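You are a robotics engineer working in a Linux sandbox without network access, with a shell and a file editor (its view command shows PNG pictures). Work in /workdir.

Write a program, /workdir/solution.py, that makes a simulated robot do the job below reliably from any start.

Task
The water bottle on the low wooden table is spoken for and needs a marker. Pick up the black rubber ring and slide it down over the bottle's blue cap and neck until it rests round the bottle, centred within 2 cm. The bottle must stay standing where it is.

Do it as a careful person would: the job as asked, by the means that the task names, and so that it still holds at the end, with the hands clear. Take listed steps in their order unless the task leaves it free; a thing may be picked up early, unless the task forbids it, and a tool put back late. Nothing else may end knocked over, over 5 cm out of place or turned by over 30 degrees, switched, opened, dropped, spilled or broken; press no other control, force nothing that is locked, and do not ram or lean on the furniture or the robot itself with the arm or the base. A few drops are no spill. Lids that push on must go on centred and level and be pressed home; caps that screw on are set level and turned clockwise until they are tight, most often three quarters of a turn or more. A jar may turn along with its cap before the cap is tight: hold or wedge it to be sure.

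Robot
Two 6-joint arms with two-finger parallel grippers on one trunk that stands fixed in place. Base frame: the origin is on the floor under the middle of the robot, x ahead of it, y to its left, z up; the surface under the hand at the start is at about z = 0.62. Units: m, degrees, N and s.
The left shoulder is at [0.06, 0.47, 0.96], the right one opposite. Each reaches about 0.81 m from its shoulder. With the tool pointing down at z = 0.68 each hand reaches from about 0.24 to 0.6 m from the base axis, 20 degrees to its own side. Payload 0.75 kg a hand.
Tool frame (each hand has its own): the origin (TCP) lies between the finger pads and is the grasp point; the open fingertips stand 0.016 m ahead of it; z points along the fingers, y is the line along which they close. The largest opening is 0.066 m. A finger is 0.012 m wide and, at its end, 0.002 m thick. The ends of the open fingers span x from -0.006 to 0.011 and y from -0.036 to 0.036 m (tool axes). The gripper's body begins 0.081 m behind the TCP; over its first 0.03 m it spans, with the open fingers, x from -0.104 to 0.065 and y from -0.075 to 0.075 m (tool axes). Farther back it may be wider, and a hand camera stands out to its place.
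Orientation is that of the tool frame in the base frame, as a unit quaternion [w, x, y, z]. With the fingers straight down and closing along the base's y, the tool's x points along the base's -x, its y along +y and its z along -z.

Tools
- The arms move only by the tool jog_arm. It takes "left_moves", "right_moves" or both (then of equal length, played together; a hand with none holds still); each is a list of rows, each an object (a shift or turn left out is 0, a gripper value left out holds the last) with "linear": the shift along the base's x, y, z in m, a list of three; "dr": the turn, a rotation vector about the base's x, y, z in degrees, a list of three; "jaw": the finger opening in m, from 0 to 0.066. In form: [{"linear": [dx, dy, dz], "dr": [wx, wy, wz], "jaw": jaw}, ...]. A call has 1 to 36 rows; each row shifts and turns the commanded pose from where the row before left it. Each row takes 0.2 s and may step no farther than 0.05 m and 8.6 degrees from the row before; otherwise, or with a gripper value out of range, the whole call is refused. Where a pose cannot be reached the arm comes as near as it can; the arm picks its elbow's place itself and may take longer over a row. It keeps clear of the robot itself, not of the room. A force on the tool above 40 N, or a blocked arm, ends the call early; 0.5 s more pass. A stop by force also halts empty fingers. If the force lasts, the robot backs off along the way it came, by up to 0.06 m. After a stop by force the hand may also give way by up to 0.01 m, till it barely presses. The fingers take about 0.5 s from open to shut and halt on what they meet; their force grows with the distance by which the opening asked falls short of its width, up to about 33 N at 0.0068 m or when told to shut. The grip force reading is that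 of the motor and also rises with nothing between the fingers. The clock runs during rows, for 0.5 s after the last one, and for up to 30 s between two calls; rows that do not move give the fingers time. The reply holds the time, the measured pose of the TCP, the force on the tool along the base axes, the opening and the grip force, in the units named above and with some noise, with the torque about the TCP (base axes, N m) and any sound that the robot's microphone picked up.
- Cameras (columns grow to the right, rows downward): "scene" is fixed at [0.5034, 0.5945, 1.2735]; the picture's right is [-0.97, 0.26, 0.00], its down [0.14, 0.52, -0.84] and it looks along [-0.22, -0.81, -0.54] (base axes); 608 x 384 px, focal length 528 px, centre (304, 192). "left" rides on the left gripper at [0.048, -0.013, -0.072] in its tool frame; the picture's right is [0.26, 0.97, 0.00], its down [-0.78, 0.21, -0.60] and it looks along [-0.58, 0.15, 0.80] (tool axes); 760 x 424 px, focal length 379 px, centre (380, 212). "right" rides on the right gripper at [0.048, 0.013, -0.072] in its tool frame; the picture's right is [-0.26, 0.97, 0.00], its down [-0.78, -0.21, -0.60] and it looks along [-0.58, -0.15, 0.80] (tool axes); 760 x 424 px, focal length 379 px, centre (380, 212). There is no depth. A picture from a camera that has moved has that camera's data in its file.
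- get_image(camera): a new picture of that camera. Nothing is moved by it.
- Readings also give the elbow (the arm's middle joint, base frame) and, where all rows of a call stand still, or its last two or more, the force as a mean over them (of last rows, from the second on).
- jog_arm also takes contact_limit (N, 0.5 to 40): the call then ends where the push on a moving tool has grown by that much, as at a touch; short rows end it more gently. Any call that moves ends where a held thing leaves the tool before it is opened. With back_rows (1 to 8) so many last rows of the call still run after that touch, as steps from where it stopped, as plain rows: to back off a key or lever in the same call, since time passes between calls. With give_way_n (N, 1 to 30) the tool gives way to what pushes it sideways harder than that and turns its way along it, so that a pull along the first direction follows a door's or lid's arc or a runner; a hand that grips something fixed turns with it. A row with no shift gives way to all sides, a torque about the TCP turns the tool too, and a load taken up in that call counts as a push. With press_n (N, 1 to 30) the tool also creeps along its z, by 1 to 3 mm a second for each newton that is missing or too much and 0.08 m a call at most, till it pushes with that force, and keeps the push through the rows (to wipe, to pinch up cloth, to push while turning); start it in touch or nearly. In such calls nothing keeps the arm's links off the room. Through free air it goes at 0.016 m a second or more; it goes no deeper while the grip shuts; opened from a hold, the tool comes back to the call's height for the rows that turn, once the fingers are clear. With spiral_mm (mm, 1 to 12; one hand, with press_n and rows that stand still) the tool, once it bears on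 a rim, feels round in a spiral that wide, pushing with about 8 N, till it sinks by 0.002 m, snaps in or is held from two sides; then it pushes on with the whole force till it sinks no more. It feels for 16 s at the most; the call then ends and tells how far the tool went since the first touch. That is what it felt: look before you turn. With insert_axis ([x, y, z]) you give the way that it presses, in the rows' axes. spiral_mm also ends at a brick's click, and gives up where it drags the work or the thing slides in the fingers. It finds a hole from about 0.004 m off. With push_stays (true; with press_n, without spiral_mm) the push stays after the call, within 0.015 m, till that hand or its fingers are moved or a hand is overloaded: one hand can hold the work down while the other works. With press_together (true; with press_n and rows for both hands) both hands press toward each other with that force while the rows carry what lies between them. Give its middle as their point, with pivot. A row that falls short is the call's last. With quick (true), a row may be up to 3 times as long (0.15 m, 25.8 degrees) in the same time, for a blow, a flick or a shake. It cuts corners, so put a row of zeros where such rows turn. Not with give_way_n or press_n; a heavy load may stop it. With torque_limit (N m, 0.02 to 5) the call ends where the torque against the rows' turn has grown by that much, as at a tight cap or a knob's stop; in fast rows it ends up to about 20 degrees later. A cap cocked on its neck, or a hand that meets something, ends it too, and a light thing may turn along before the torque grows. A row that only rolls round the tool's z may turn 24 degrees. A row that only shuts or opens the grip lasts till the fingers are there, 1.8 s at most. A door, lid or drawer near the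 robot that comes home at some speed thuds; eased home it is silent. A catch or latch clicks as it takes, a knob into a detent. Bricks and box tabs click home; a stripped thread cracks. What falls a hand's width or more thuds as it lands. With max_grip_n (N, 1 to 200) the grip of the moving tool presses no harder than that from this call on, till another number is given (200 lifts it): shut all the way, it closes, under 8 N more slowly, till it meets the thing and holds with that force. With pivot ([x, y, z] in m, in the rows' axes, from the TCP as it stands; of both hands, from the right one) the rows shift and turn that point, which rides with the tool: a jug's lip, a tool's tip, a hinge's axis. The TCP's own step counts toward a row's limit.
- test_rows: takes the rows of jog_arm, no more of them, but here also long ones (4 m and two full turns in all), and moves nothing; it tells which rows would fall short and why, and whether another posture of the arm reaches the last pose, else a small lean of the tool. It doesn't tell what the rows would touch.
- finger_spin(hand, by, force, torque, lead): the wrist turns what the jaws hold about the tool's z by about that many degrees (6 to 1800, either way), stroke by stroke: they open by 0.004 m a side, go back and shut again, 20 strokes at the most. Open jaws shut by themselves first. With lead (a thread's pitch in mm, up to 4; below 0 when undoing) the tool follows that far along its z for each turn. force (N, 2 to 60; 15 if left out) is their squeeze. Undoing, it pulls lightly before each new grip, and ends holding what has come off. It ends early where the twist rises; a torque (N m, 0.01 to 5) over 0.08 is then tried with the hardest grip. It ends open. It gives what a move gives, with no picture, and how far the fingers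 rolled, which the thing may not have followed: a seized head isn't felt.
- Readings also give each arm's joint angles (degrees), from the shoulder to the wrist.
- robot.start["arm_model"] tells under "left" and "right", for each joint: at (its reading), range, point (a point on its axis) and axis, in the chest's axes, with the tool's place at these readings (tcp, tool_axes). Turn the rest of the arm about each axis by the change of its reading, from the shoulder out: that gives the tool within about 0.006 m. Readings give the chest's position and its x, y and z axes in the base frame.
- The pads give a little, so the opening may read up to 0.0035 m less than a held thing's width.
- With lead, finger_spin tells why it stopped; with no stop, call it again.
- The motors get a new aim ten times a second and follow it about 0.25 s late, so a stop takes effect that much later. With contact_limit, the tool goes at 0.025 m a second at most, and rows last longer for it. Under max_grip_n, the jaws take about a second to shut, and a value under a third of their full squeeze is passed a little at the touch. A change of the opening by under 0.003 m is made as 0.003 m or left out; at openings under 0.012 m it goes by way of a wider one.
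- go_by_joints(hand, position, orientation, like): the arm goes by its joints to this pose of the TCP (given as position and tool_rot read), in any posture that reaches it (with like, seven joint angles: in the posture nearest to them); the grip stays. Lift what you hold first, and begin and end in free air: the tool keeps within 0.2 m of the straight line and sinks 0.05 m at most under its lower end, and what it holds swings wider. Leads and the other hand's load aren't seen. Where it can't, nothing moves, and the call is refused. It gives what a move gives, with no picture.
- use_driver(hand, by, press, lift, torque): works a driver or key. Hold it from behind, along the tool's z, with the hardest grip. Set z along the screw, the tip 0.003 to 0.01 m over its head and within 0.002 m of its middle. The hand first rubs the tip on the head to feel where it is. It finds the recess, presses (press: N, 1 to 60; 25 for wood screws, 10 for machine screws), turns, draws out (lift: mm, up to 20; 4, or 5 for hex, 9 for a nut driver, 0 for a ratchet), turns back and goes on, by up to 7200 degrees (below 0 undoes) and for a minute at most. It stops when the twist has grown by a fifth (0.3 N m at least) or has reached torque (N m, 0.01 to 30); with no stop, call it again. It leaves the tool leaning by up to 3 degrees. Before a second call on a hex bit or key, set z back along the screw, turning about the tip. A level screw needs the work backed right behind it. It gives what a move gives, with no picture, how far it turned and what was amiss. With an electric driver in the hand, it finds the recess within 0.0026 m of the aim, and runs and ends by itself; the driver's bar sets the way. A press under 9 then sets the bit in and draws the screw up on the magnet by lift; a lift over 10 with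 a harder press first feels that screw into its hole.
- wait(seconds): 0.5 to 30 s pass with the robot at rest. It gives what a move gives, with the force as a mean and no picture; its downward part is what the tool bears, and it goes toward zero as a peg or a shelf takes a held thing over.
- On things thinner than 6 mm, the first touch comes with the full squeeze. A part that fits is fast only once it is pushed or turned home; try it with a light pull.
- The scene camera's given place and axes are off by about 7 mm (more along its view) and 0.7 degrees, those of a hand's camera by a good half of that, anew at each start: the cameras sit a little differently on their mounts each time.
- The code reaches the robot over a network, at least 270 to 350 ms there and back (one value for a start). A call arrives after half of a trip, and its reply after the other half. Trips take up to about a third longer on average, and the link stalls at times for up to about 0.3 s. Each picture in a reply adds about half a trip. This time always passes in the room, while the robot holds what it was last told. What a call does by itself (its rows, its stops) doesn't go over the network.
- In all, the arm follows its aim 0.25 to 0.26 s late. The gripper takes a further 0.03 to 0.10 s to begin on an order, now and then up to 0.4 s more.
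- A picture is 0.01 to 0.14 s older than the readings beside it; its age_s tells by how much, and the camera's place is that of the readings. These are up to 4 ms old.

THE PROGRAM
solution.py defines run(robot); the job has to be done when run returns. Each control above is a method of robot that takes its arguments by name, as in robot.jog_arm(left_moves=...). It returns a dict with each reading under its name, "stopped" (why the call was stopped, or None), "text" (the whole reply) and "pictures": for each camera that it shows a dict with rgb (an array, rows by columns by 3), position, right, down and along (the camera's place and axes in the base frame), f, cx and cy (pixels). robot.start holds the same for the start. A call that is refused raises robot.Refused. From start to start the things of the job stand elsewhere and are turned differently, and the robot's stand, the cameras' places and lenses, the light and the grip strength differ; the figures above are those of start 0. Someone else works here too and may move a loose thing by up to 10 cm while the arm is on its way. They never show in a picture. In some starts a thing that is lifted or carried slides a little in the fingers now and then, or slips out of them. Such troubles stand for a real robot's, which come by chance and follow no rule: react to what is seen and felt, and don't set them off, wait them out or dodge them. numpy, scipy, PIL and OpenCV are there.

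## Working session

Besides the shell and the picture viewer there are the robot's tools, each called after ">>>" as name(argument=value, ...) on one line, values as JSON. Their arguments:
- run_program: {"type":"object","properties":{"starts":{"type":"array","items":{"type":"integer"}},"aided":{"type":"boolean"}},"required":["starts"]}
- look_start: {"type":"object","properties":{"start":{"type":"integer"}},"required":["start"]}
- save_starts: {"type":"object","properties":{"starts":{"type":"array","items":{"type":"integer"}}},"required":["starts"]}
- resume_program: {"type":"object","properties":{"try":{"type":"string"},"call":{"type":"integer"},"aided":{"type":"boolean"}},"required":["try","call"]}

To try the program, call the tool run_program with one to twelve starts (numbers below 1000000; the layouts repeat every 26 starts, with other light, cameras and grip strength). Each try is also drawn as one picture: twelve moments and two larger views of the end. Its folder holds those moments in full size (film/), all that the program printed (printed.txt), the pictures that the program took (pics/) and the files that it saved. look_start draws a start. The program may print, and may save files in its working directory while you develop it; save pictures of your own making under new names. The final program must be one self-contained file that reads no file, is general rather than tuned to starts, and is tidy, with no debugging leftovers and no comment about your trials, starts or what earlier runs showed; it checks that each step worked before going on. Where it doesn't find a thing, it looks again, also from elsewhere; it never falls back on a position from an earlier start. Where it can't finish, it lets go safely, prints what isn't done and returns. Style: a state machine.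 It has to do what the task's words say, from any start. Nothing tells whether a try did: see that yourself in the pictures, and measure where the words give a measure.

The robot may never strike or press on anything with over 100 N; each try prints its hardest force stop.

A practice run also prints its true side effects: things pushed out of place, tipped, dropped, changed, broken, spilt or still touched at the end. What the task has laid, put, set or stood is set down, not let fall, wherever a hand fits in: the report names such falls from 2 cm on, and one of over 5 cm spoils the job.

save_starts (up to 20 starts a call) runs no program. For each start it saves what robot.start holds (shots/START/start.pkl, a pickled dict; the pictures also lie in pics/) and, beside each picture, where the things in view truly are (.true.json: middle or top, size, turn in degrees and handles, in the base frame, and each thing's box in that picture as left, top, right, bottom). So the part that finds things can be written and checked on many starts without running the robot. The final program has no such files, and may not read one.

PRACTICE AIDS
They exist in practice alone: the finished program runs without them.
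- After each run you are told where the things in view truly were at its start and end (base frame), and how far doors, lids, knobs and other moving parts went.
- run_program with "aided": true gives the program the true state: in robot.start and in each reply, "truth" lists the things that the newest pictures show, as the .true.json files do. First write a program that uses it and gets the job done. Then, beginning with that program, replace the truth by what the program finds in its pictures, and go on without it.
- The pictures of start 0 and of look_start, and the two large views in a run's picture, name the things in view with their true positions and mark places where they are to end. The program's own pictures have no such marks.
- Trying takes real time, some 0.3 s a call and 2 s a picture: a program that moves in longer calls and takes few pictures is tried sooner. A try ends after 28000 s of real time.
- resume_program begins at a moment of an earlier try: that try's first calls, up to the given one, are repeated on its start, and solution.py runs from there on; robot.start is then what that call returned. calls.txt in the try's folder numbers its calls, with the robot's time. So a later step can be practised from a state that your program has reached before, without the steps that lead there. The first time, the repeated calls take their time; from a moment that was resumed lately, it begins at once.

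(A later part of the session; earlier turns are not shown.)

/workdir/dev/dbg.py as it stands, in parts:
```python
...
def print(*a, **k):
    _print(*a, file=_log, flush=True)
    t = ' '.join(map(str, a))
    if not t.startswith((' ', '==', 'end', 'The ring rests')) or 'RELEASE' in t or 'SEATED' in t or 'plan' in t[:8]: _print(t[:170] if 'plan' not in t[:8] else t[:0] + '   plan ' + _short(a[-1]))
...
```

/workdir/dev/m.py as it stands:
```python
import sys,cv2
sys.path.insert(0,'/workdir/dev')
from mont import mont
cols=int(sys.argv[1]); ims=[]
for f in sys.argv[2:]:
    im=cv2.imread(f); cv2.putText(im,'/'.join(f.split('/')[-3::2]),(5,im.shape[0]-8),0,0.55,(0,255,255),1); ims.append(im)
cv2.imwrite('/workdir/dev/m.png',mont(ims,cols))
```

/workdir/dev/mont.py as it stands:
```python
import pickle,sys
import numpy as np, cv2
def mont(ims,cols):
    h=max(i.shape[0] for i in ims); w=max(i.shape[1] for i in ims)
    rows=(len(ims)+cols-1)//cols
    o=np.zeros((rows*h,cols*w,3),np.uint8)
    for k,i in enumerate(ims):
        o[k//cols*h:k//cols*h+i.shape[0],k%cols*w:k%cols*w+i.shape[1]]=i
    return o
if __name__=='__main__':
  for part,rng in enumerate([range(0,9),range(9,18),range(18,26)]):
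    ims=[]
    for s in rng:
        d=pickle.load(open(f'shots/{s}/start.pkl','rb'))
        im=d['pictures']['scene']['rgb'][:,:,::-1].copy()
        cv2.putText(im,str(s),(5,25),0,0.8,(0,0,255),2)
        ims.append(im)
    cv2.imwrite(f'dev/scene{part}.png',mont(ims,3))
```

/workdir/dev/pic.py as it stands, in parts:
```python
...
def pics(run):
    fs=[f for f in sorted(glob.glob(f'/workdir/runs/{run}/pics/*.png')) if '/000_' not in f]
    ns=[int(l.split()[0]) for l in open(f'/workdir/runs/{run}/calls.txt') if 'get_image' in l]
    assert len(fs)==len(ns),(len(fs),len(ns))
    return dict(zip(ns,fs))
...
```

```bash
cd /workdir && cat src/e_job.py
```

```text
# ------------------------------------------------------------------ the job

class Job:
    """Each state is a method that returns the next state. A Setback in any of them leads to recover."""

    MOST_SETBACKS = 12
    MOST_PICKS = 10
    MOST_CHECKS = 12  # over the cap, for each pick
    MOST_SKEW = 18  # of the ring in the grip
    EASY_COST = 13  # of a plan
    LOOKOUTS = [(0.27, 0.03, 10), (0.27, 0.19, -20), (0.31, 0.27, 0), (0.27, 0.43, -10)]  # x, outward y, tilt

    def __init__(self, robot):
        self.robot = robot
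        self.arms = {side: Arm(robot, side) for side in ("left", "right")}
        self.arm = self.arms["left"]
        self.ring_in_scene = self.cap_in_scene = None  # as the scene camera last saw them
        self.offset = np.zeros(3)  # from the scene camera's places to where the hand has to go
        self.ring = self.cap = None  # where the hand has to go for them
        self.free_spots = []
        self.lookouts = []  # those not yet tried
        self.plan = None
        self.low_at = None  # spot and approach, while the hand is down at the table
        self.lying = None  # the ring's middle on the table, as the hand camera sees it
        self.held = None  # the ring in the grip, in the camera's axes
        self.held_at = self.held_normal = None  # its middle and its axis, in the tool's axes
        self.seat = None  # where its middle comes to rest on the cap, while the hand is there
        self.cap_shape = None  # as last measured
        self.setbacks = self.picks = self.checks = 0

    def run(self):
        state = self.get_ready
        while state is not None:
            try:
                state = state()
            except (Setback, self.robot.Refused) as setback:
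                self.note(setback)
                state = self.recover
                if self.setbacks > self.MOST_SETBACKS + 5:
                    print("Not done: the ring is not on the bottle, and the arm cannot get clear.")
                    return

    def note(self, setback):
        print(f"Setback: {setback}.")
        self.setbacks += 1

    # -- states

    def get_ready(self):
        """Bend an arm that stands stretched out."""
        for arm in self.arms.values():
            arm.bend()
        return self.survey

    def survey(self):
        """Find ring and cap with the scene camera, with the arms out of its way if need be."""
        view = self.scene()
        if find_ring(view) is None or find_cap(view) is None:
            for arm in self.arms.values():
                arm.park()
            view = self.scene()
        ring, cap = self.ring_in_scene, self.cap_in_scene = find_ring(view), find_cap(view)
        self.ring = None if ring is None else ring + self.offset
        self.cap = None if cap is None else cap + self.offset * LEVEL
        self.free_spots = [] if ring is None else [spot + self.offset for spot in find_free_spots(view, ring)]
        self.lookouts = [(arm, *lookout) for arm in self.arms.values() for lookout in self.LOOKOUTS]
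        return self.choose

    def search(self):
        """From the next lookout, look for what the scene camera does not show: ring, cap or free table."""
        self.arm, x, y, tilt = self.lookouts.pop(0)
        arm, place = self.arm, np.array([x, y * self.arm.linkage.outward, 1.05])
        self.park_others()
        arm.set_jaw(JAW_WIDE)
        arm.move(TIP, place, attitude(arm.linkage.bearing(place), tilt), step=0.04)
        view = arm.look()
        self.ring = find_ring(view) if self.ring is None else self.ring
        self.cap = find_cap(view) if self.cap is None else self.cap
        if self.ring is not None:
            self.free_spots += find_free_spots(view, self.ring)
        return self.choose

    def choose(self):
        """Choose the arm and its attitudes. While there is no easy way, look further."""
        if self.setbacks > self.MOST_SETBACKS or self.picks >= self.MOST_PICKS:
            return self.give_up
        found = self.ring is not None and self.cap is not None
        linkages = {side: arm.linkage for side, arm in self.arms.items()}
        self.plan = make_plan(linkages, self.ring, self.cap, self.free_spots) if found else None
        if self.lookouts and (self.plan is None or self.plan.cost > self.EASY_COST):
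            return self.search
        if self.plan is None:
            print("No arm can take the ring to the cap without touching the bottle." if found else
                  f"The {'ring' if self.ring is None else 'bottle'} is nowhere to be seen on the table.")
            return self.give_up
        self.arm = self.arms[self.plan.side]
        return self.approach

    def approach(self):
        """Bring the open hand over the ring, and measure fingertips and ring from there."""
        arm, pick = self.arm, self.plan.pick
        self.park_others()
        arm.set_jaw(JAW_OPEN)
        self.go_down(self.ring, pick)
        if arm.tips_quality < 0.8:
            raise Setback("the fingertips are not clear in any picture")
        self.measure_lying_ring(self.ring, 0.15)
        axes = attitude(pick.yaw, pick.tilt)
        surprise = self.lying - axes @ (arm.grasp_point(pick.tilt) - arm.linkage.grasp) - self.ring
        self.ring = self.ring + surprise
        if np.linalg.norm(surprise) < 0.035:
            if self.ring_in_scene is not None:
                self.correct_places(surprise)
            if arm.linkage.reaches(self.ring, axes) and (self.plan.spot is not None or self.plan_put()):
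                self.low_at = self.ring, pick
                return self.close_in
        self.note("the plan does not suit the place where the ring truly lies")
        self.go_up()
        return self.choose

    def close_in(self):
        """Step by step, bring the fingertips down astride the ring's wall. If they touch the table, aim higher."""
        arm, pick = self.arm, self.plan.pick
        arm.set_jaw(JAW_ASTRIDE)
        axes, point = attitude(pick.yaw, pick.tilt), arm.grasp_point(pick.tilt)
        way_up = axes @ HOVER / (axes @ HOVER)[2]
        last_steps, higher, free_push = 0, 0.0, arm.push
        for _ in range(24):
            miss = arm.place(point) - self.lying - higher * UP
            gap, aside = miss[2], np.linalg.norm((miss - max(miss[2], 0) * way_up)[:2])
            next_gap = max(0.42 * gap - 0.001, 0.009 if aside > 0.004 + 0.2 * gap else 0.0)
            if gap > 0.005:
                free_push = max(free_push, arm.push)
            elif arm.push > free_push + TOUCH_FORCE:
                last_steps, higher, next_gap = 0, higher + gap + TIP_CLEARANCE, 0.006
            elif (gap < 0.0006 and aside < 0.0013) or (last_steps >= 3 and gap < 0.0012 and aside < 0.0022):
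                return self.grip
            if last_steps >= 6 or higher > RING_HALF + TIP_CLEARANCE:
                break
            last_steps += next_gap == 0
            arm.step(point, self.lying + higher * UP + next_gap * way_up, axes)
            self.measure_lying_ring(self.lying, 0.012)
        raise Setback("the fingers did not get astride the ring's wall")

    def grip(self):
        """Close the fingers on the ring's wall, so that the ring stays round."""
        arm = self.arm
        self.picks += 1
        self.checks = 0
        arm.set_jaw(0.0)
        view = arm.look()
        self.held = Fit(view.local(self.lying), view.axes.T @ UP)
        self.measure_held_ring(view)
        return self.lift

    def lift(self):
        """Raise the ring to travelling height, and see how it is held."""
        self.go_up()
        self.measure_held_ring(self.arm.look())
        if self.plan.spot is not None:
            return self.set_down
        skew = angle_between(attitude(0, self.plan.pick.tilt) @ self.held_normal, UP)
        if self.setbacks > self.MOST_SETBACKS or skew > self.MOST_SKEW:
            return self.choose_spot
        return self.carry

    def choose_spot(self):
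        """Choose where to lay down a ring that cannot go on as planned."""
        self.watch_scene()
        spots, tilt = [self.ring] + self.free_spots, np.array([self.plan.pick.tilt])
        wanted = spots[0] if self.plan.spot is None else self.plan.spot
        puts = [table_approaches(self.arm.linkage, spot, self.cap, tilts=tilt)[0] for spot in spots]
        best = np.argmin([put.cost + 10 * np.linalg.norm(spot - wanted) for spot, put in zip(spots, puts)])
        self.plan = self.plan._replace(spot=spots[best], put=puts[best])
        return self.set_down

    def set_down(self):
        """Lay the ring on the table, to take it anew from there. The fingers stay just clear of the table."""
        arm, put, spot = self.arm, self.plan.put, np.append(self.plan.spot[:2], self.ring[2])
        self.go_down(spot, put)
        for gap in (0.025, 0.010, 0.004, 0.003):
            if arm.place(TIP)[2] > spot[2] + gap + 0.001:
                arm.step(arm.linkage.grasp, spot + gap * UP, attitude(put.yaw, put.tilt))
        self.held = None
        arm.set_jaw(JAW_ASTRIDE)
        self.go_up()
        return self.survey

    def carry(self):
        """Take the ring over the bottle and find the cap in the hand's picture."""
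        arm = self.arm
        self.watch_scene()
        if not self.plan_put():
            return self.choose_spot
        for shift in 0.06 * np.array([(0, 0, 0), (1, 0, 0), (0, 1, 0), (-1, 0, 0), (0, -1, 0)]):
            put = self.plan.put
            arm.move(self.held_at, put.top + shift, attitude(put.yaw, put.tilt))
            view = arm.look()
            self.measure_held_ring(view)
            for place in (self.cap + shift, find_cap(view)):
                if place is not None and self.measure_seat(view, place + (self.lying[2] - RING_Z) * UP, 0.04):
                    surprise = (self.seat - self.cap) * LEVEL
                    self.cap = self.cap + surprise
                    if np.linalg.norm(surprise) > 0.035:
                        raise Setback("the bottle is not where it was")
                    return self.lower if self.plan_put() else self.choose_spot
        raise Setback("the cap is not in the hand's picture")

    def lower(self):
        """Step by step, bring the ring level and close over the cap, keeping the cap in sight."""
        arm, put = self.arm, self.plan.put
        axes = attitude(put.yaw, put.tilt)
        for gap, aside, within in ((0.04, 0.028, 0.02), (0.023, 0.022, 0.02), (0.013, 0.016, 0.006)):
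            level = align(arm.axes @ self.held_normal, UP) @ arm.axes
            if arm.linkage.reaches(self.seat, level):
                axes = level
            self.sight_cap(gap, aside, axes, within)
        return self.centre

    def centre(self):
        """Get the ring onto the line along which the shoulder alone lowers it, then down to just over the seat."""
        arm, goal = self.arm, self.seat + RELEASE_GAP * UP
        for attempt in range(40):
            way_up, miss = arm.shoulder_line(self.held_at), arm.place(self.held_at) - goal
            gap, off_line, play = miss[2], np.linalg.norm(miss - miss[2] * way_up), 0.00025 + 0.00001 * attempt
            if arm.opening < LEAST_OPENING or (abs(gap) < RELEASE_PLAY and np.linalg.norm(miss[:2]) < play):
                return self.check
            if gap < -RELEASE_PLAY:
                arm.rise(self.held_at, goal[2] + RELEASE_PLAY)
            elif gap < RELEASE_PLAY:
                arm.nudge(self.held_at, goal + gap * UP, slack=0.0025)
            elif off_line < play:
                arm.nudge(self.held_at, goal, gain=0)
            else:
                next_gap = np.clip(gap if off_line > 0.003 else 0.55 * gap, 0.004, 0.012)
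                arm.nudge(self.held_at, goal + next_gap * way_up, slack=0.0025)
        raise Setback("the ring did not get over the middle of the cap")

    def check(self):
        """With the arm at rest, see in one picture that the ring is level and over the middle of the cap."""
        arm = self.arm
        self.checks += 1
        arm.rest()
        view = arm.look()
        self.measure_held_ring(view)
        self.check_seat(view)
        miss = arm.place(self.held_at) - self.seat - RELEASE_GAP * UP
        skew, leniency = angle_between(arm.axes @ self.held_normal, UP), 1 + self.checks / 8
        if max(np.linalg.norm(miss[:2]) / 0.00035, abs(miss[2]) / RELEASE_PLAY, skew / 2.5) < leniency:
            return self.release
        if self.checks >= self.MOST_CHECKS:
            raise Setback("the ring does not come to rest level over the cap")
        if skew / 2.5 < leniency and self.checks % 4:
            return self.centre
        arm.rise(self.held_at, self.seat[2] + 0.008)
        return self.lower

    def release(self):
        """Open the fingers until both are clear of the wall."""
        self.held = None
        self.arm.set_jaw(JAW_RELEASE)
        return self.verify

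    def verify(self):
        """Lift the fingers out, and see that the ring stays on the cap."""
        arm, seat = self.arm, self.seat
        self.seat = None
        arm.rise(self.held_at, seat[2] + 0.015)
        arm.set_jaw(JAW_WIDE)
        view = arm.look()
        ring = locate_seated_ring(view, seat, arm.hidden(view))
        miss = view.base(ring.centre) - seat
        if ring.quality < 0.35 or np.linalg.norm(miss) > 0.02:
            raise Setback("the ring is not on the cap")
        print(f"The ring rests on the cap, {1000 * np.linalg.norm(miss[:2]):.0f} mm off the bottle's axis and "
              f"{angle_between(view.axes @ ring.normal, UP):.0f} degrees off level. Its hole is narrower than "
              "the cap, so it has not gone down the neck.")
        return self.withdraw

    def withdraw(self):
        """Take the hand away, and see that the ring has not come down meanwhile."""
        self.go_up()
        self.arm.park()
        if find_ring(self.scene()) is not None:
            raise Setback("the ring lies on the table again")

    def recover(self):
        """Go on with the ring if the hand still has it; else get clear and look for it anew."""
        if self.held is not None:
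            self.measure_held_ring(self.arm.look())
            if self.plan.spot is None:
                return self.lift
            self.go_up()
            return self.choose_spot
        if self.seat is not None:
            return self.release if self.arm.jaw > 0 else self.verify
        if self.low_at is not None and self.arm.place(TIP)[2] < self.low_at[0][2] + 0.015:
            self.arm.set_jaw(JAW_ASTRIDE)
        self.go_up()
        return self.survey

    def give_up(self):
        print("Not done: the ring is not on the bottle.")
        self.arm.park()

    # -- planning and moving

    def correct_places(self, error):
        """The error of the ring's place in the scene camera is that of all places from that camera."""
        self.offset = self.offset + error
        if self.cap_in_scene is not None:
            self.cap = self.cap + error * LEVEL
        self.free_spots = [spot + error for spot in self.free_spots]
        if self.plan.spot is not None:
            self.plan = self.plan._replace(spot=self.plan.spot + error)

    def plan_put(self):
        """Choose the heading for the cap, if the arm reaches it with the ring level."""
        put = cap_approaches(self.arm.linkage, self.cap, np.array([self.plan.pick.tilt]))[0]
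        self.plan = self.plan._replace(put=put)
        return put.cost < IMPOSSIBLE

    def sight_cap(self, gap, aside, axes, within):
        """Hold the ring over the cap, but aside from the camera's line of sight to it, and measure the seat."""
        arm, rim = self.arm, self.seat - SEAT_HEIGHT * UP
        to_camera = axes @ (arm.camera - self.held_at)
        place = rim + aside * unit(np.cross(axes[:, 1], UP)) + to_camera * (gap + SEAT_HEIGHT) / to_camera[2]
        for _ in range(3):
            if np.linalg.norm(arm.place(self.held_at) - place) > 0.003:
                arm.move(self.held_at, place, axes, step=0.012)
        view = arm.look()
        self.measure_held_ring(view)
        if not self.measure_seat(view, rim, within):
            raise Setback("the cap is not where it was")

    def park_others(self):
        for arm in self.arms.values():
            if arm is not self.arm:
                arm.park()

    def go_down(self, spot, approach):
        """Go over a spot and down to the hovering place, with an eye on the scene and on the fingertips."""
        axes = attitude(approach.yaw, approach.tilt)
        hover = spot + axes @ HOVER
        for share in (0.0, 0.45, 1.0):
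            self.arm.move(self.arm.linkage.grasp, approach.top + share * (hover - approach.top), axes)
            self.low_at = spot, approach
            if self.arm.tips_quality < 0.9 and self.held is None:
                self.arm.learn_tips(self.arm.look())
            if self.watch_scene():
                raise Setback("the ring or the bottle has moved")

    def go_up(self):
        """Rise to travelling height, from the table by the way that keeps farthest from the bottle."""
        arm = self.arm
        if self.low_at is not None and arm.place(TIP)[2] < TRAVEL_Z - 0.02:
            spot, approach = self.low_at
            swing = np.array([approach.yaw - arm.linkage.bearing(spot)])
            self.watch_scene()
            top = table_approaches(arm.linkage, spot, self.cap, swing, np.array([approach.tilt]))[0].top
            axes = attitude(approach.yaw, approach.tilt)
            hover = spot + axes @ HOVER
            if arm.place(TIP)[2] < hover[2] - 0.015:
                arm.move(arm.linkage.grasp, hover, axes, step=0.015)
            arm.move(arm.linkage.grasp, top, axes)
        if arm.place(TIP)[2] < TRAVEL_Z - 0.012:
            arm.move(TIP, np.append(arm.place(TIP)[:2], TRAVEL_Z), arm.axes, step=0.015)
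        self.low_at = self.seat = None

    # -- seeing

    def scene(self):
        return View(self.robot.get_image(camera="scene")["pictures"]["scene"])

    def watch_scene(self):
        """Whether the scene camera shows that ring or bottle has moved. The bottle's new place is noted."""
        def moved(now, before):
            return now is not None and before is not None and np.linalg.norm(now - before) > 0.015

        view = self.scene()
        cap = find_cap(view)
        if moved(cap, self.cap_in_scene):
            self.cap_in_scene, self.cap = cap, cap + self.offset * LEVEL
            return True
        return self.held is None and moved(find_ring(view), self.ring_in_scene)

    def measure_lying_ring(self, expected, within):
        """The ring's middle, from the hand's picture. The ring also shows which way is up."""
        view = self.arm.look()
        for place in (expected, find_ring(view, least_score=0.4)):
            if place is not None:
                start = Fit(view.local(place), view.axes.T @ UP)
                ring = fit_ring(view, start, self.arm.hidden(view), (14, 8, 4, 2), RING_LYING)
                if ring.quality > 0.5 and np.linalg.norm(view.base(ring.centre) - expected) < within:
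                    self.arm.learn_sag(view, ring.normal)
                    self.lying = view.base(ring.centre)
                    return
        raise Setback("the ring is not where it was")

    def measure_held_ring(self, view):
        """Follow the ring in the fingers, in which it may have slid or turned."""
        arm, before, hidden = self.arm, self.held, self.arm.hidden(view)
        fits = [fit_ring(view, before, hidden, (8, 4, 2), RING_HELD)]
        if fits[0].quality < 0.7:
            turns = Rotation.from_rotvec(np.outer([0, -20, 20, -45, 45], arm.axes[:, 1] @ view.axes), degrees=True)
            fits += [fit_ring(view, before._replace(normal=normal), hidden, (20, 12, 6, 3, 2), RING_LOOSE)
                     for normal in turns.apply(before.normal)]
        ring = max(fits, key=lambda fit: fit.quality + 0.1 * (fit is fits[0]))
        if arm.opening < LEAST_OPENING or ring.quality < 0.35 or np.linalg.norm(ring.centre - before.centre) > 0.012:
            self.held = None
            raise Setback("the ring is not in the fingers")
        self.held, self.held_at = ring, arm.in_tool(view.base(ring.centre))
        self.held_normal = arm.axes.T @ view.axes @ ring.normal

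    def measure_seat(self, view, expected, within):
        """Measure the seat, if enough of the cap's rim shows. From afar, the cap also shows which way is up."""
        from_afar = within > 0.01
        stiffness = CAP_FAR if from_afar else CAP_NEAR
        cap = locate_cap(view, expected, within, self.arm.hidden(view, self.held), stiffness)
        if cap.quality < 0.2 or np.abs(view.base(cap.centre) - expected).max() > 1.2 * within:
            return False
        if from_afar:
            self.arm.learn_sag(view, cap.normal)
        self.seat, self.cap_shape = view.base(cap.centre) + SEAT_HEIGHT * UP, cap.shape
        return True

    def check_seat(self, view):
        """See that the cap is under the ring, and refine the seat by what still shows of the cap's outline."""
        rim, hidden = self.seat - SEAT_HEIGHT * UP, self.arm.hidden(view, self.held)
        if not shows_cap(view, rim, hidden):
            raise Setback("the cap is not under the ring")
        start = Fit(view.local(rim), view.axes.T @ UP, self.cap_shape)
        cap = fit_cap(view, start, hidden, CAP_COVERED)
        if cap.quality > 0.1 and np.linalg.norm(cap.centre - start.centre) < 0.0012:
            self.seat = self.seat + (view.base(cap.centre) - rim) * LEVEL


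def run(robot):
    Job(robot).run()
```

```bash
cd /workdir && cat dev/dbg.py dev/wl.sh dev/crop.py dev/pic.py dev/lg.sh dev/cl.py
```

```text
# ---- development wrapper
np.set_printoptions(precision=2, suppress=True, linewidth=220)
_log = open('log.txt', 'w'); _print = print
def print(*a, **k):
    _print(*a, file=_log, flush=True)
    t = ' '.join(map(str, a))
    if not t.startswith((' ', '==', 'end', 'The ring rests')) or 'RELEASE' in t or 'SEATED' in t or 'plan' in t[:8]: _print(t[:170] if 'plan' not in t[:8] else t[:0] + '   plan ' + _short(a[-1]))
def _short(p): return 'None' if p is None else f'{p.side} c{p.cost:.1f} yaw {p.pick.yaw:.0f} tilt {p.pick.tilt} spot {p.spot}'
class _Spy:
    def __init__(s, r): s._r = r; s.last = dict(r.start); s.n = 0
    def __getattr__(s, k):
        a = getattr(s._r, k)
        if k in ('jog_arm', 'get_image', 'wait'):
            def f(**kw):
                r = a(**kw); s.n += 1; s.last.update(r); return r
            return f
        return a
def _tr():
    o = ''
    for t in SPY.last.get('truth', []):
        if 'ring' in t['name']: o += f" ring{t['centre']} t{t['tilt']}"
        if 'bottle' in t['name']: o += f" bot{t['centre'][:2]} t{t['tilt']}"
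    return o
def _wrap(cls, name, after=None, before=None):
    f = getattr(cls, name) if cls else globals()[name]
    def g(*a, **k):
        if before: before(*a, **k)
        r = f(*a, **k)
        if after: after(r, *a, **k)
        return r
    g.__name__ = name
    setattr(cls, name, g) if cls else globals().__setitem__(name, g)
for _n in 'get_ready survey search choose approach close_in grip lift set_down carry lower release verify withdraw recover give_up choose_spot centre check'.split():
    if hasattr(Job, _n): _wrap(Job, _n, before=lambda *a, _n=_n, **k: print(f'== {_n} #{SPY.n} t={SPY.last["clock"]}', _tr()))
def _fol(r, s, path, *a):
    q = path[-1]; e = s.linkage.pose(s.q)[0] - s.linkage.pose(q)[0]
    print(f'   mv #{SPY.n} {s.side[0]} n{len(path)} to', s.place(TIP) * 1000, 'err', e * 1000, 'dq', s.q - q, 'load', s.aim - s.q - s.way * s.BANDS, 'F', SPY.last[s.side + '_ft_force'], f'e{s.linkage.ease(s.q):.2f} op {s.opening*1000:.1f}')
_wrap(Arm, 'follow', _fol)
def _fit(tag):
    def f(r, view, *a, **k):
      if not _inside[0]: print(f'   {tag} #{SPY.n}', r.centre * 1000, 'base', view.base(r.centre) * 1000, 'n', np.degrees(view.axes @ r.normal)[:2], f'q {r.quality:.2f}', _tr())
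    return f
_wrap(None, 'fit_ring', _fit('ring')); _wrap(None, 'locate_fingertips', _fit('tips'))
_lc, _fc, _inside = locate_cap, fit_cap, [False]
def locate_cap(view, *a, **k):
    _inside[0] = True; r = _lc(view, *a, **k); _inside[0] = False; _fit('CAP')(r, view); return r
def fit_cap(view, *a, **k):
    r = _fc(view, *a, **k)
    if not _inside[0]: _fit('cap')(r, view)
    return r
_wrap(None, 'make_plan', lambda r, L, ring, cap, *a, **k: print('   plan', ring * 1000, cap * 1000, r))
_wrap(Arm, 'learn_sag', lambda r, s, *a: print('      sag', Rotation.from_matrix(s.linkage.sag).as_rotvec(degrees=True)))
_wrap(Arm, 'set_jaw', lambda r, s, *o: print('   jaw', o, s.opening, SPY.last[s.side + '_grasp_force'], _tr()))
def _sr(r, view, seat, *a): print('   SEATED', (view.base(r.centre) - seat) @ attitude(JOB.plan.put.yaw, 0) * 1000, f'q {r.quality:.2f}', _tr())
_ls = locate_seated_ring
def locate_seated_ring(*a):
    _inside[0] = True; r = _ls(*a); _inside[0] = False; _sr(r, *a); return r
def _st(s, point, goal, *a, **k): print('   step', (goal - s.place(point)) * 1000)
_wrap(Arm, 'step', before=_st)
_wrap(Job, 'approach', lambda r, s: print('   offset', s.offset * 1000))
_wrap(Job, 'release', before=lambda s: print('   RELEASE miss', (s.arm.place(s.held_at) - s.seat) * 1000, 'checks', s.checks, '#', SPY.n))
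import pickle
def _save(s):
    d = {k: v for k, v in vars(s).items() if k not in ('robot', 'arms', 'arm', 'lookouts')}
    d['plan'] = [tuple(x) if isinstance(x, tuple) else x for x in s.plan]; d['held'] = tuple(s.held)
    d['_arm'] = {k: v for k, v in vars(s.arm).items() if k not in ('robot', 'linkage')}; d['_link'] = vars(s.arm.linkage)
    pickle.dump(d, open(f'state_{SPY.n}.pkl', 'wb'))
_wrap(Job, 'release', before=lambda s: s.held is not None and _save(s))
def restore(robot, blob):
    global SPY, JOB
    SPY = _Spy(robot); d = pickle.loads(blob); JOB = j = Job.__new__(Job)
    j.arm = a = Arm.__new__(Arm); vars(a).update(d.pop('_arm')); a.linkage = Linkage.__new__(Linkage); vars(a.linkage).update(d.pop('_link'))
    vars(j).update(d); j.robot = a.robot = SPY; j.arms = {a.side: a}; j.held = Fit(*j.held)
    j.plan = Plan(*[Approach(*x) if isinstance(x, tuple) else x for x in j.plan]); SPY.last.setdefault('clock', 0)
    return j
def run(robot):
    global SPY, JOB
    SPY = _Spy(robot)
    JOB = Job(SPY); JOB.run()
    print('end', SPY.n, SPY.last['clock'], _tr())
grep -E "^==|^   (ring|CAP|cap|jaw|hand|RELEASE|sighted)" runs/$1_start$2/log.txt | sed -n '/== grip/,$p' | grep -v "^== \(centre\|seat\|lift\|lower\|carry\|sight\)" | sed -E 's/^   (ring|CAP|cap) (#[0-9]+) \[[^]]*\] base/\1 \2/; s/ bot\[.*\] t/ b/; s/  +/ /g; s/ t=[0-9.]+//; s/sh .* q/q/' | cut -c1-140
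import sys,cv2,numpy as np
sys.path.insert(0,'/workdir/dev')
from pic import pics
from mont import mont
run=sys.argv[1]; cx,cy=map(int,sys.argv[2].split(',')); P=pics(run); ims=[]
for n in sys.argv[3:]:
    im=cv2.imread(P[int(n)])[max(cy-110,0):cy+90,cx-100:cx+100]
    im=np.clip(255*(im/255.)**0.6,0,255).astype(np.uint8)
    im=cv2.resize(im,None,fx=2.5,fy=2.5,interpolation=cv2.INTER_CUBIC); cv2.putText(im,n,(5,20),0,0.7,(0,0,255),2); ims.append(im)
cv2.imwrite('/workdir/dev/m.png',mont(ims,3))
import json,glob
import numpy as np
from PIL import Image
def load(f):
    d=dict(json.load(open(f.replace('.png','.json')))); d['rgb']=np.array(Image.open(f))[...,:3]; return d
def pics(run):
    fs=[f for f in sorted(glob.glob(f'/workdir/runs/{run}/pics/*.png')) if '/000_' not in f]
    ns=[int(l.split()[0]) for l in open(f'/workdir/runs/{run}/calls.txt') if 'get_image' in l]
    assert len(fs)==len(ns),(len(fs),len(ns))
    return dict(zip(ns,fs))
if __name__=='__main__':
    import sys; P=pics(sys.argv[1]); print(' '.join(P[int(n)] for n in sys.argv[2:]))
#!/bin/sh
# lg.sh run from-pattern lines
grep -v "^      sag" /workdir/runs/$1/log.txt | grep -m${4:-1} -A ${3:-30} "$2" | sed -e 's/\[ */[/g; s/  */ /g; s/ bot\[.*//' | cut -c1-${W:-170}
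import sys,re,numpy as np
np.set_printoptions(precision=2,suppress=True,linewidth=200)
L=open(f'/workdir/runs/{sys.argv[1]}_start{sys.argv[2]}/log.txt').read()
L=L[L.index('== centre'):].split('\n')[int(sys.argv[3]):int(sys.argv[4])]
for l in L:
    m=re.match(r'   mv #(\d+) . n(\d+) to \[([^]]*)\] err \[([^]]*)\] dq \[([^]]*)\] load \[([^]]*)\]',l)
    if m: print(m[1],*[' '.join(x.split()[:3])+' |' for x in m.groups()[2:]])
    else: print(re.sub(r' +',' ',re.sub(r'(#\d+) \[[^]]*\] base',r'\1',l.split(' bot[')[0]))[:110])
```

```bash
cd /workdir && cat runs/104_start2005/printed.txt | head -30; W=220 sh dev/lg.sh 104_start2005 "== grip" 60
```

```text
   plan right c24.2 yaw 143 tilt 40.0 spot None
   plan right c24.2 yaw 143 tilt 40.0 spot None
   plan right c6.7 yaw 128 tilt 17.5 spot [0.29 0.01 0.62]
Setback: the plan does not suit the place where the ring truly lies.
   plan right c7.5 yaw 125 tilt 20.0 spot [0.31 0.05 0.62]
Setback: the ring is not in the fingers.
The ring is nowhere to be seen on the table.
Not done: the ring is not on the bottle.
== grip #46 t=96.4 ring[0.256, -0.238, 0.623] t0
 jaw (0.0,) 0.0061 4.8 ring[0.256, -0.235, 0.623] t2
 ring #48 [14.34 -18.23 92.69] base [253.14 -241.88 623.03] n [0.11 1.71] q 0.69 ring[0.256, -0.235, 0.623] t2
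 ring #48 [14.7 -18.57 94.03] base [252.38 -241.2 622.03] n [0.92 1.14] q 0.76 ring[0.256, -0.235, 0.623] t2
 ring #48 [14.7 -18.56 94.03] base [252.38 -241.2 622.03] n [0.99 1.11] q 0.77 ring[0.256, -0.235, 0.623] t2
 ring #48 [14.73 -18.59 94.12] base [252.33 -241.16 621.96] n [1.06 1.04] q 0.76 ring[0.256, -0.235, 0.623] t2
 ring #48 [14.72 -18.58 94.1 ] base [252.34 -241.17 621.98] n [0.98 1.07] q 0.79 ring[0.256, -0.235, 0.623] t2
 ring #48 [15.46 -20.63 92.13] base [252.67 -244.03 621.45] n [-24.06 32.6 ] q 0.00 ring[0.256, -0.235, 0.623] t2
== lift #48 t=100.3 ring[0.256, -0.235, 0.623] t2
 mv #50 r n8 to [288.48 -253.6 675.67] err [2.56 3.54 1.68] dq [-0.08 -0.11 -0.28 1.49 0.22 -1.58] load [0.35 0.17 0.44 2.82 -2.03 -2.48] F [5.5, 4.1, -13.4] e1.23 op 5.5
 mv #51 r n16 to [282.37 -247.43 902.48] err [-3.04 9.35 2.32] dq [0.17 0.64 -0.57 2.87 0.7 -2.26] load [0.18 -0.47 1.01 0.04 -2.72 -0.4 ] F [0.8, 1.0, -9.5] e1.46 op 5.5
 ring #52 [14.97 -19.81 92.71] base [270.34 -261.39 901.42] n [1.74 1.27] q 0.24 ring[0.273, -0.256, 0.908] t16
 ring #52 [14.69 -17.58 91.72] base [270.69 -260.91 903.8 ] n [10.61 8.17] q 0.30 ring[0.273, -0.256, 0.908] t16
 ring #52 [14.67 -17.56 91.99] base [270.6 -260.68 903.68] n [10.99 8.26] q 0.30 ring[0.273, -0.256, 0.908] t16
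 ring #52 [14.7 -17.64 91.87] base [270.63 -260.83 903.67] n [10.52 8.1 ] q 0.31 ring[0.273, -0.256, 0.908] t16
 ring #52 [14.67 -17.75 92.72] base [270.35 -260.22 903.14] n [10.84 8.32] q 0.27 ring[0.273, -0.256, 0.908] t16
 ring #52 [14.34 -18.23 92.69] base [270.72 -260.36 902.72] n [-22.44 32.24] q 0.00 ring[0.273, -0.256, 0.908] t16
Setback: the ring is not in the fingers.
== recover #52 t=108.5 ring[0.273, -0.256, 0.908] t16
== survey #52 t=108.5 ring[0.273, -0.256, 0.908] t16
 mv #55 r n48 to [334.16 -841.2 962.96] err [3.71 -1.07 -6.99] dq [-0.2 -0.18 1.61 1.15 -2.77 -1.34] load [0.38 -0.29 -0.6 -1.04 -0.07 0.76] F [-10.7, 15.4, -6.8] e1.71 op 5.5
== choose #56 t=121.7 ring[0.344, -0.832, 0.968] t29
== search #56 t=121.7 ring[0.344, -0.832, 0.968] t29
 jaw (0.066,) 0.066 0.1 ring[0.344, -0.832, 0.968] t29
 mv #58 l n32 to [273.06 29.79 1049.71] err [3.13 -0.27 -0.29] dq [0.36 0.63 -0.95 -0.11 0.63 -0.1 ] load [-0.58 -0.95 0.72 1.05 -0.94 -0.59] F [-7.7, 18.5, -10.3] e1.14 op 66.0
== choose #59 t=131.4 ring[0.344, -0.832, 0.968] t29
== search #59 t=131.4 ring[0.344, -0.832, 0.968] t29
 jaw (0.066,) 0.066 0.1 ring[0.344, -0.832, 0.968] t29
 mv #61 l n10 to [271.8 188.98 1055.07] err [1.6 -0.84 5.22] dq [-0.04 -0.32 -0.78 0.32 0.03 -0.5 ] load [-0.52 -0.62 1.49 0.74 -0.98 -0.15] F [10.2, -16.1, 5.2] e0.71 op 66.0
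== choose #62 t=136.8 ring[0.344, -0.832, 0.968] t29
== search #62 t=136.8 ring[0.344, -0.832, 0.968] t29
 jaw (0.066,) 0.066 0.0 ring[0.344, -0.832, 0.968] t28
 mv #64 l n9 to [308.66 271.29 1051.7 ] err [-1.37 1.38 1.71] dq [0.16 -0.54 0.25 -0.2 0.02 0.4 ] load [-0.66 -0.01 1.1 1.1 -1.1 -0.72] F [10.0, -10.4, 6.7] e2.55 op 66.0
== choose #65 t=141.8 ring[0.344, -0.832, 0.968] t28
== search #65 t=141.8 ring[0.344, -0.832, 0.968] t28
 jaw (0.066,) 0.066 0.1 ring[0.344, -0.832, 0.968] t28
 mv #67 l n10 to [271.02 432.77 1053.61] err [0.84 2.79 3.67] dq [0.59 -0.38 -0.46 0.19 0.15 0.4 ] load [-1.25 0.37 1.56 0.76 -1.26 -1.27] F [10.0, -2.4, 4.1] e1.99 op 66.0
== choose #68 t=147.2 ring[0.344, -0.832, 0.968] t28
== search #68 t=147.2 ring[0.344, -0.832, 0.968] t28
 mv #69 l n17 to [332.21 832.76 954.8 ] err [2.52 -6.82 -15.29] dq [-0.71 0.93 1.53 -0.12 -0.61 0. ] load [-0.54 -0.56 0.03 0.97 -0.76 -0.98] F [-10.6, -15.2, -5.1] e1.81 op 66.0
 jaw (0.066,) 0.0658 0.1 ring[0.34, -0.834, 0.623] t0
 mv #71 r n32 to [271.26 -27.37 1050.41] err [1.23 2.67 0.41] dq [0.1 0.81 -1.35 -0.24 0.62 0.48] load [0.36 -1.13 0.75 -0.74 -0.73 0.15] F [-8.4, -19.4, -10.7] e0.99 op 65.8
== choose #72 t=161.7 ring[0.34, -0.834, 0.623] t0
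== search #72 t=161.7 ring[0.34, -0.834, 0.623] t0
 jaw (0.066,) 0.0658 0.0 ring[0.34, -0.834, 0.623] t0
 mv #74 r n10 to [270.29 -188.39 1054.02] err [0.2 1.45 4.12] dq [0.08 -0.18 -0.71 0.07 0.16 0.51] load [0.28 -0.95 1.46 -0.67 -0.88 -0.08] F [10.8, 15.9, 4.7] e0.47 op 65.8
== choose #75 t=167.0 ring[0.34, -0.834, 0.623] t0
== search #75 t=167.0 ring[0.34, -0.834, 0.623] t0
 jaw (0.066,) 0.0658 0.2 ring[0.34, -0.834, 0.623] t0
 mv #77 r n9 to [307.97 -272.23 1051.39] err [-2.06 -2.26 1.4 ] dq [-0.11 -0.66 0.45 0.04 0.07 -0.27] load [0.39 -0.29 1.01 -0.84 -0.95 0.35] F [11.9, 9.8, 6.7] e2.61 op 65.8
== choose #78 t=172.2 ring[0.34, -0.834, 0.623] t0
== search #78 t=172.2 ring[0.34, -0.834, 0.623] t0
 jaw (0.066,) 0.0658 0.0 ring[0.34, -0.834, 0.623] t0
 mv #80 r n10 to [269.31 -430.17 1051.73] err [-0.86 -0.18 1.78] dq [0.1 -0.57 0.07 -0.12 -0.12 0.35] load [0.3 0.27 0.95 -0.58 -0.82 0.16] F [11.2, 3.1, 3.7] e1.96 op 65.8
== choose #81 t=177.6 ring[0.34, -0.834, 0.623] t0
The ring is nowhere to be seen on the table.
== give_up #81 t=177.6 ring[0.34, -0.834, 0.623] t0
Not done: the ring is not on the bottle.
 mv #82 r n17 to [329.3 -836.21 958.47] err [-0.48 3.43 -11.6 ] dq [0.1 0.75 1.1 0.25 -0.34 -0.54] load [0.2 -0.48 -0.15 -0.92 -0.61 0.41] F [-4.3, 5.2, -0.3] e1.69 op 65.8
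end 82 182.5 ring[0.34, -0.834, 0.623] t0
```

```bash
cd /workdir && sh dev/wl.sh 104 2014; echo; sh dev/wl.sh 104 2015
```

```text
== grip #23 ring[0.4, 0.089, 0.623] t0 b0
 jaw (0.0,) 0.0066 5.5 ring[0.402, 0.089, 0.623] t1 b0
ring #25 [398.72 84.97 620.58] n [ 0.81 -1.32] q 0.86 ring[0.402, 0.089, 0.623] t1 b0
ring #29 [386.5 87.34 904.55] n [-0.19 -0.37] q 1.00 ring[0.388, 0.093, 0.907] t1 b0
ring #32 [321.54 188.53 905.81] n [-0.01 0.19] q 1.01 ring[0.324, 0.192, 0.908] t1 b0
CAP #32 [321.09 177.28 841.8 ] n [-0.32 0.02] q 0.50 ring[0.324, 0.192, 0.908] t1 b0
ring #34 [325.88 174.74 884.06] n [0.13 0.29] q 0.98 ring[0.328, 0.178, 0.886] t1 b0
CAP #34 [322.11 177.38 842.22] n [-0.12 -0.65] q 0.57 ring[0.328, 0.178, 0.886] t1 b0
ring #36 [328.23 170.31 869.98] n [ 0.04 -0.04] q 0.93 ring[0.331, 0.174, 0.872] t0 b0
CAP #36 [322.42 177.05 842.91] n [ 0.49 -0.32] q 0.59 ring[0.331, 0.174, 0.872] t0 b0
ring #38 [329.81 171.13 858.44] n [ 0.13 -0.08] q 0.75 ring[0.332, 0.174, 0.86] t0 b0
CAP #38 [322.47 177.32 843.09] n [ 0. -0.] q 0.51 ring[0.332, 0.174, 0.86] t0 b0
== check #45 ring[0.325, 0.18, 0.851] t2 b0
ring #47 [322.58 177.3 849.09] n [ 1.25 -1.03] q 0.69 ring[0.325, 0.181, 0.851] t2 b0
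ring #47 [322.63 177.21 848.85] n [ 0.82 -0.56] q 0.69 ring[0.325, 0.181, 0.851] t2 b0
ring #47 [322.62 177.28 849.16] n [ 0.8 -0.02] q 0.68 ring[0.325, 0.181, 0.851] t2 b0
ring #47 [322.6 177.29 849.18] n [ 1. -0.33] q 0.68 ring[0.325, 0.181, 0.851] t2 b0
ring #47 [321.85 178.21 847.99] n [-23.77 32.47] q 0.59 ring[0.325, 0.181, 0.851] t2 b0
ring #47 [322.57 177.28 849.13] n [ 1.25 -0.74] q 0.68 ring[0.325, 0.181, 0.851] t2 b0
cap #47 [322.47 177.32 843.09] n [ 0. -0.] q 0.00 ring[0.325, 0.181, 0.851] t2 b0
 RELEASE miss [ 0.11 -0.01 2.7 ] checks 1 # 47
== release #47 ring[0.325, 0.181, 0.851] t2 b0
 jaw (0.016,) 0.0168 0.1 ring[0.332, 0.185, 0.845] t41 b0
== verify #48 ring[0.332, 0.185, 0.845] t41 b0
 jaw (0.066,) 0.0655 0.0 ring[0.335, 0.186, 0.84] t65 b0
== withdraw #51 ring[0.335, 0.186, 0.84] t65 b0

== grip #21 ring[0.466, -0.159, 0.623] t0 b0
 jaw (0.0,) 0.0064 4.8 ring[0.468, -0.158, 0.623] t1 b0
ring #23 [ 465.32 -153.66 620.21] n [0.85 0.42] q 0.87 ring[0.468, -0.158, 0.623] t1 b0
ring #27 [ 453.48 -162.99 899.18] n [1.1 0.58] q 0.98 ring[0.456, -0.167, 0.901] t1 b0
ring #30 [314.17 5.59 903.15] n [ 0.46 -0.48] q 0.96 ring[0.319, -0.002, 0.905] t1 b0
CAP #30 [327.55 6.41 842.43] n [-0.06 -0.44] q 0.38 ring[0.319, -0.002, 0.905] t1 b0
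ring #32 [331.53 8.63 885.84] n [-0.05 0.15] q 0.89 ring[0.337, 0.002, 0.888] t1 b0
CAP #32 [327.38 5.39 842.36] n [0.38 0.71] q 0.57 ring[0.337, 0.002, 0.888] t1 b0
ring #34 [335.44 10.37 869.01] n [ 1.54 -2.21] q 0.70 ring[0.34, 0.003, 0.871] t3 b0
CAP #34 [327.73 5.94 842.6 ] n [-0.13 0.31] q 0.60 ring[0.34, 0.003, 0.871] t3 b0
ring #36 [333.39 9.41 858. ] n [-0.27 -0.21] q 0.58 ring[0.339, 0.002, 0.86] t0 b0
ring #36 [333.44 9.44 857.81] n [-1.04 -0.7 ] q 0.58 ring[0.339, 0.002, 0.86] t0 b0
ring #36 [333.43 9.43 857.8 ] n [-1.12 -1.1 ] q 0.59 ring[0.339, 0.002, 0.86] t0 b0
ring #36 [333.45 9.45 857.78] n [-1.22 -0.8 ] q 0.58 ring[0.339, 0.002, 0.86] t0 b0
ring #36 [332.01 8.88 856.64] n [-41.36 -17.32] q 0.54 ring[0.339, 0.002, 0.86] t0 b0
ring #36 [333.43 9.42 857.86] n [-0.58 -0.85] q 0.59 ring[0.339, 0.002, 0.86] t0 b0
CAP #36 [327.28 6.03 842.69] n [ 0. -0.] q 0.50 ring[0.339, 0.002, 0.86] t0 b0
== check #74 ring[0.333, -0.001, 0.854] t1 b0
ring #76 [327.5 6.68 851.93] n [-0.71 -1.76] q 0.50 ring[0.333, -0.001, 0.855] t1 b0
ring #76 [327.18 6.48 851.74] n [-5.84 -6.28] q 0.45 ring[0.333, -0.001, 0.855] t1 b0
ring #76 [327.15 6.45 850.96] n [-13.41 -10.95] q 0.34 ring[0.333, -0.001, 0.855] t1 b0
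ring #76 [327.17 6.47 851.65] n [-6.24 -6.13] q 0.41 ring[0.333, -0.001, 0.855] t1 b0
ring #76 [325.82 6.56 851.94] n [-34.86 -4.14] q 0.38 ring[0.333, -0.001, 0.855] t1 b0
ring #76 [327.49 6.64 852.03] n [-0.92 -3.19] q 0.53 ring[0.333, -0.001, 0.855] t1 b0
cap #76 [327.28 6.03 842.69] n [-0. -0.] q 0.00 ring[0.333, -0.001, 0.855] t1 b0
== check #107 ring[0.333, -0.002, 0.851] t2 b0
ring #109 [326.98 5.04 847.76] n [ 0.38 -1.87] q 0.56 ring[0.332, -0.002, 0.851] t2 b0
ring #109 [326.93 5.02 847.91] n [ 0.59 -2.29] q 0.56 ring[0.332, -0.002, 0.851] t2 b0
ring #109 [326.89 5.01 847.98] n [ 0.76 -2.26] q 0.57 ring[0.332, -0.002, 0.851] t2 b0
ring #109 [326.88 5.01 848. ] n [ 0.89 -2.09] q 0.57 ring[0.332, -0.002, 0.851] t2 b0
ring #109 [325.58 4.78 846.6 ] n [-39.99 -13.67] q 0.56 ring[0.332, -0.002, 0.851] t2 b0
ring #109 [326.91 5.02 847.93] n [ 0.76 -1.99] q 0.57 ring[0.332, -0.002, 0.851] t2 b0
cap #109 [327.28 6.03 842.69] n [-0. 0.] q 0.00 ring[0.332, -0.002, 0.851] t2 b0
== check #112 ring[0.333, -0.001, 0.852] t2 b0
ring #114 [327.09 6.41 849.24] n [-1.12 -3.1 ] q 0.49 ring[0.333, -0.001, 0.852] t2 b0
ring #114 [327.18 6.44 848.82] n [-3.59 -6.52] q 0.44 ring[0.333, -0.001, 0.852] t2 b0
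ring #114 [327.17 6.41 848.98] n [-3.06 -6.13] q 0.46 ring[0.333, -0.001, 0.852] t2 b0
ring #114 [327.16 6.4 849.1 ] n [-2.13 -5.37] q 0.46 ring[0.333, -0.001, 0.852] t2 b0
ring #114 [325.99 6.42 848.06] n [-37.85 -9.81] q 0.40 ring[0.333, -0.001, 0.852] t2 b0
ring #114 [327.15 6.42 849.14] n [-1.41 -4.35] q 0.49 ring[0.333, -0.001, 0.852] t2 b0
cap #114 [327.28 6.03 842.69] n [ 0. -0.] q 0.00 ring[0.333, -0.001, 0.852] t2 b0
 RELEASE miss [-0.19 0.38 3.26] checks 3 # 114
== release #114 ring[0.333, -0.001, 0.852] t2 b0
 jaw (0.016,) 0.0166 0.1 ring[0.334, 0.002, 0.848] t25 b0
== verify #115 ring[0.334, 0.002, 0.848] t25 b0
 jaw (0.066,) 0.066 0.0 ring[0.334, 0.002, 0.848] t25 b0
== withdraw #119 ring[0.334, 0.002, 0.848] t25 b0
```

```bash
cd /workdir && grep get_image runs/104_start2014/calls.txt | tail -8; python3 - <<'E'
import sys; sys.path.insert(0,'dev')
from pic import pics
P=pics('104_start2014'); print(P[38],P[47],P[51])
P=pics('104_start2005'); print(P[48],P[52])
E
python3 dev/m.py 2 $(python3 dev/pic.py 104_start2014 38 47 51) $(python3 dev/pic.py 104_start2005 52)
```

```text
30 50.4 s get_image
32 53.6 s get_image
34 56.5 s get_image
36 59.1 s get_image
38 61.5 s get_image
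47 73.0 s get_image
51 80.6 s get_image
54 91.4 s get_image
/workdir/runs/104_start2014/pics/045_left.png /workdir/runs/104_start2014/pics/057_left.png /workdir/runs/104_start2014/pics/062_left.png
/workdir/runs/104_start2005/pics/059_right.png /workdir/runs/104_start2005/pics/064_right.png
```

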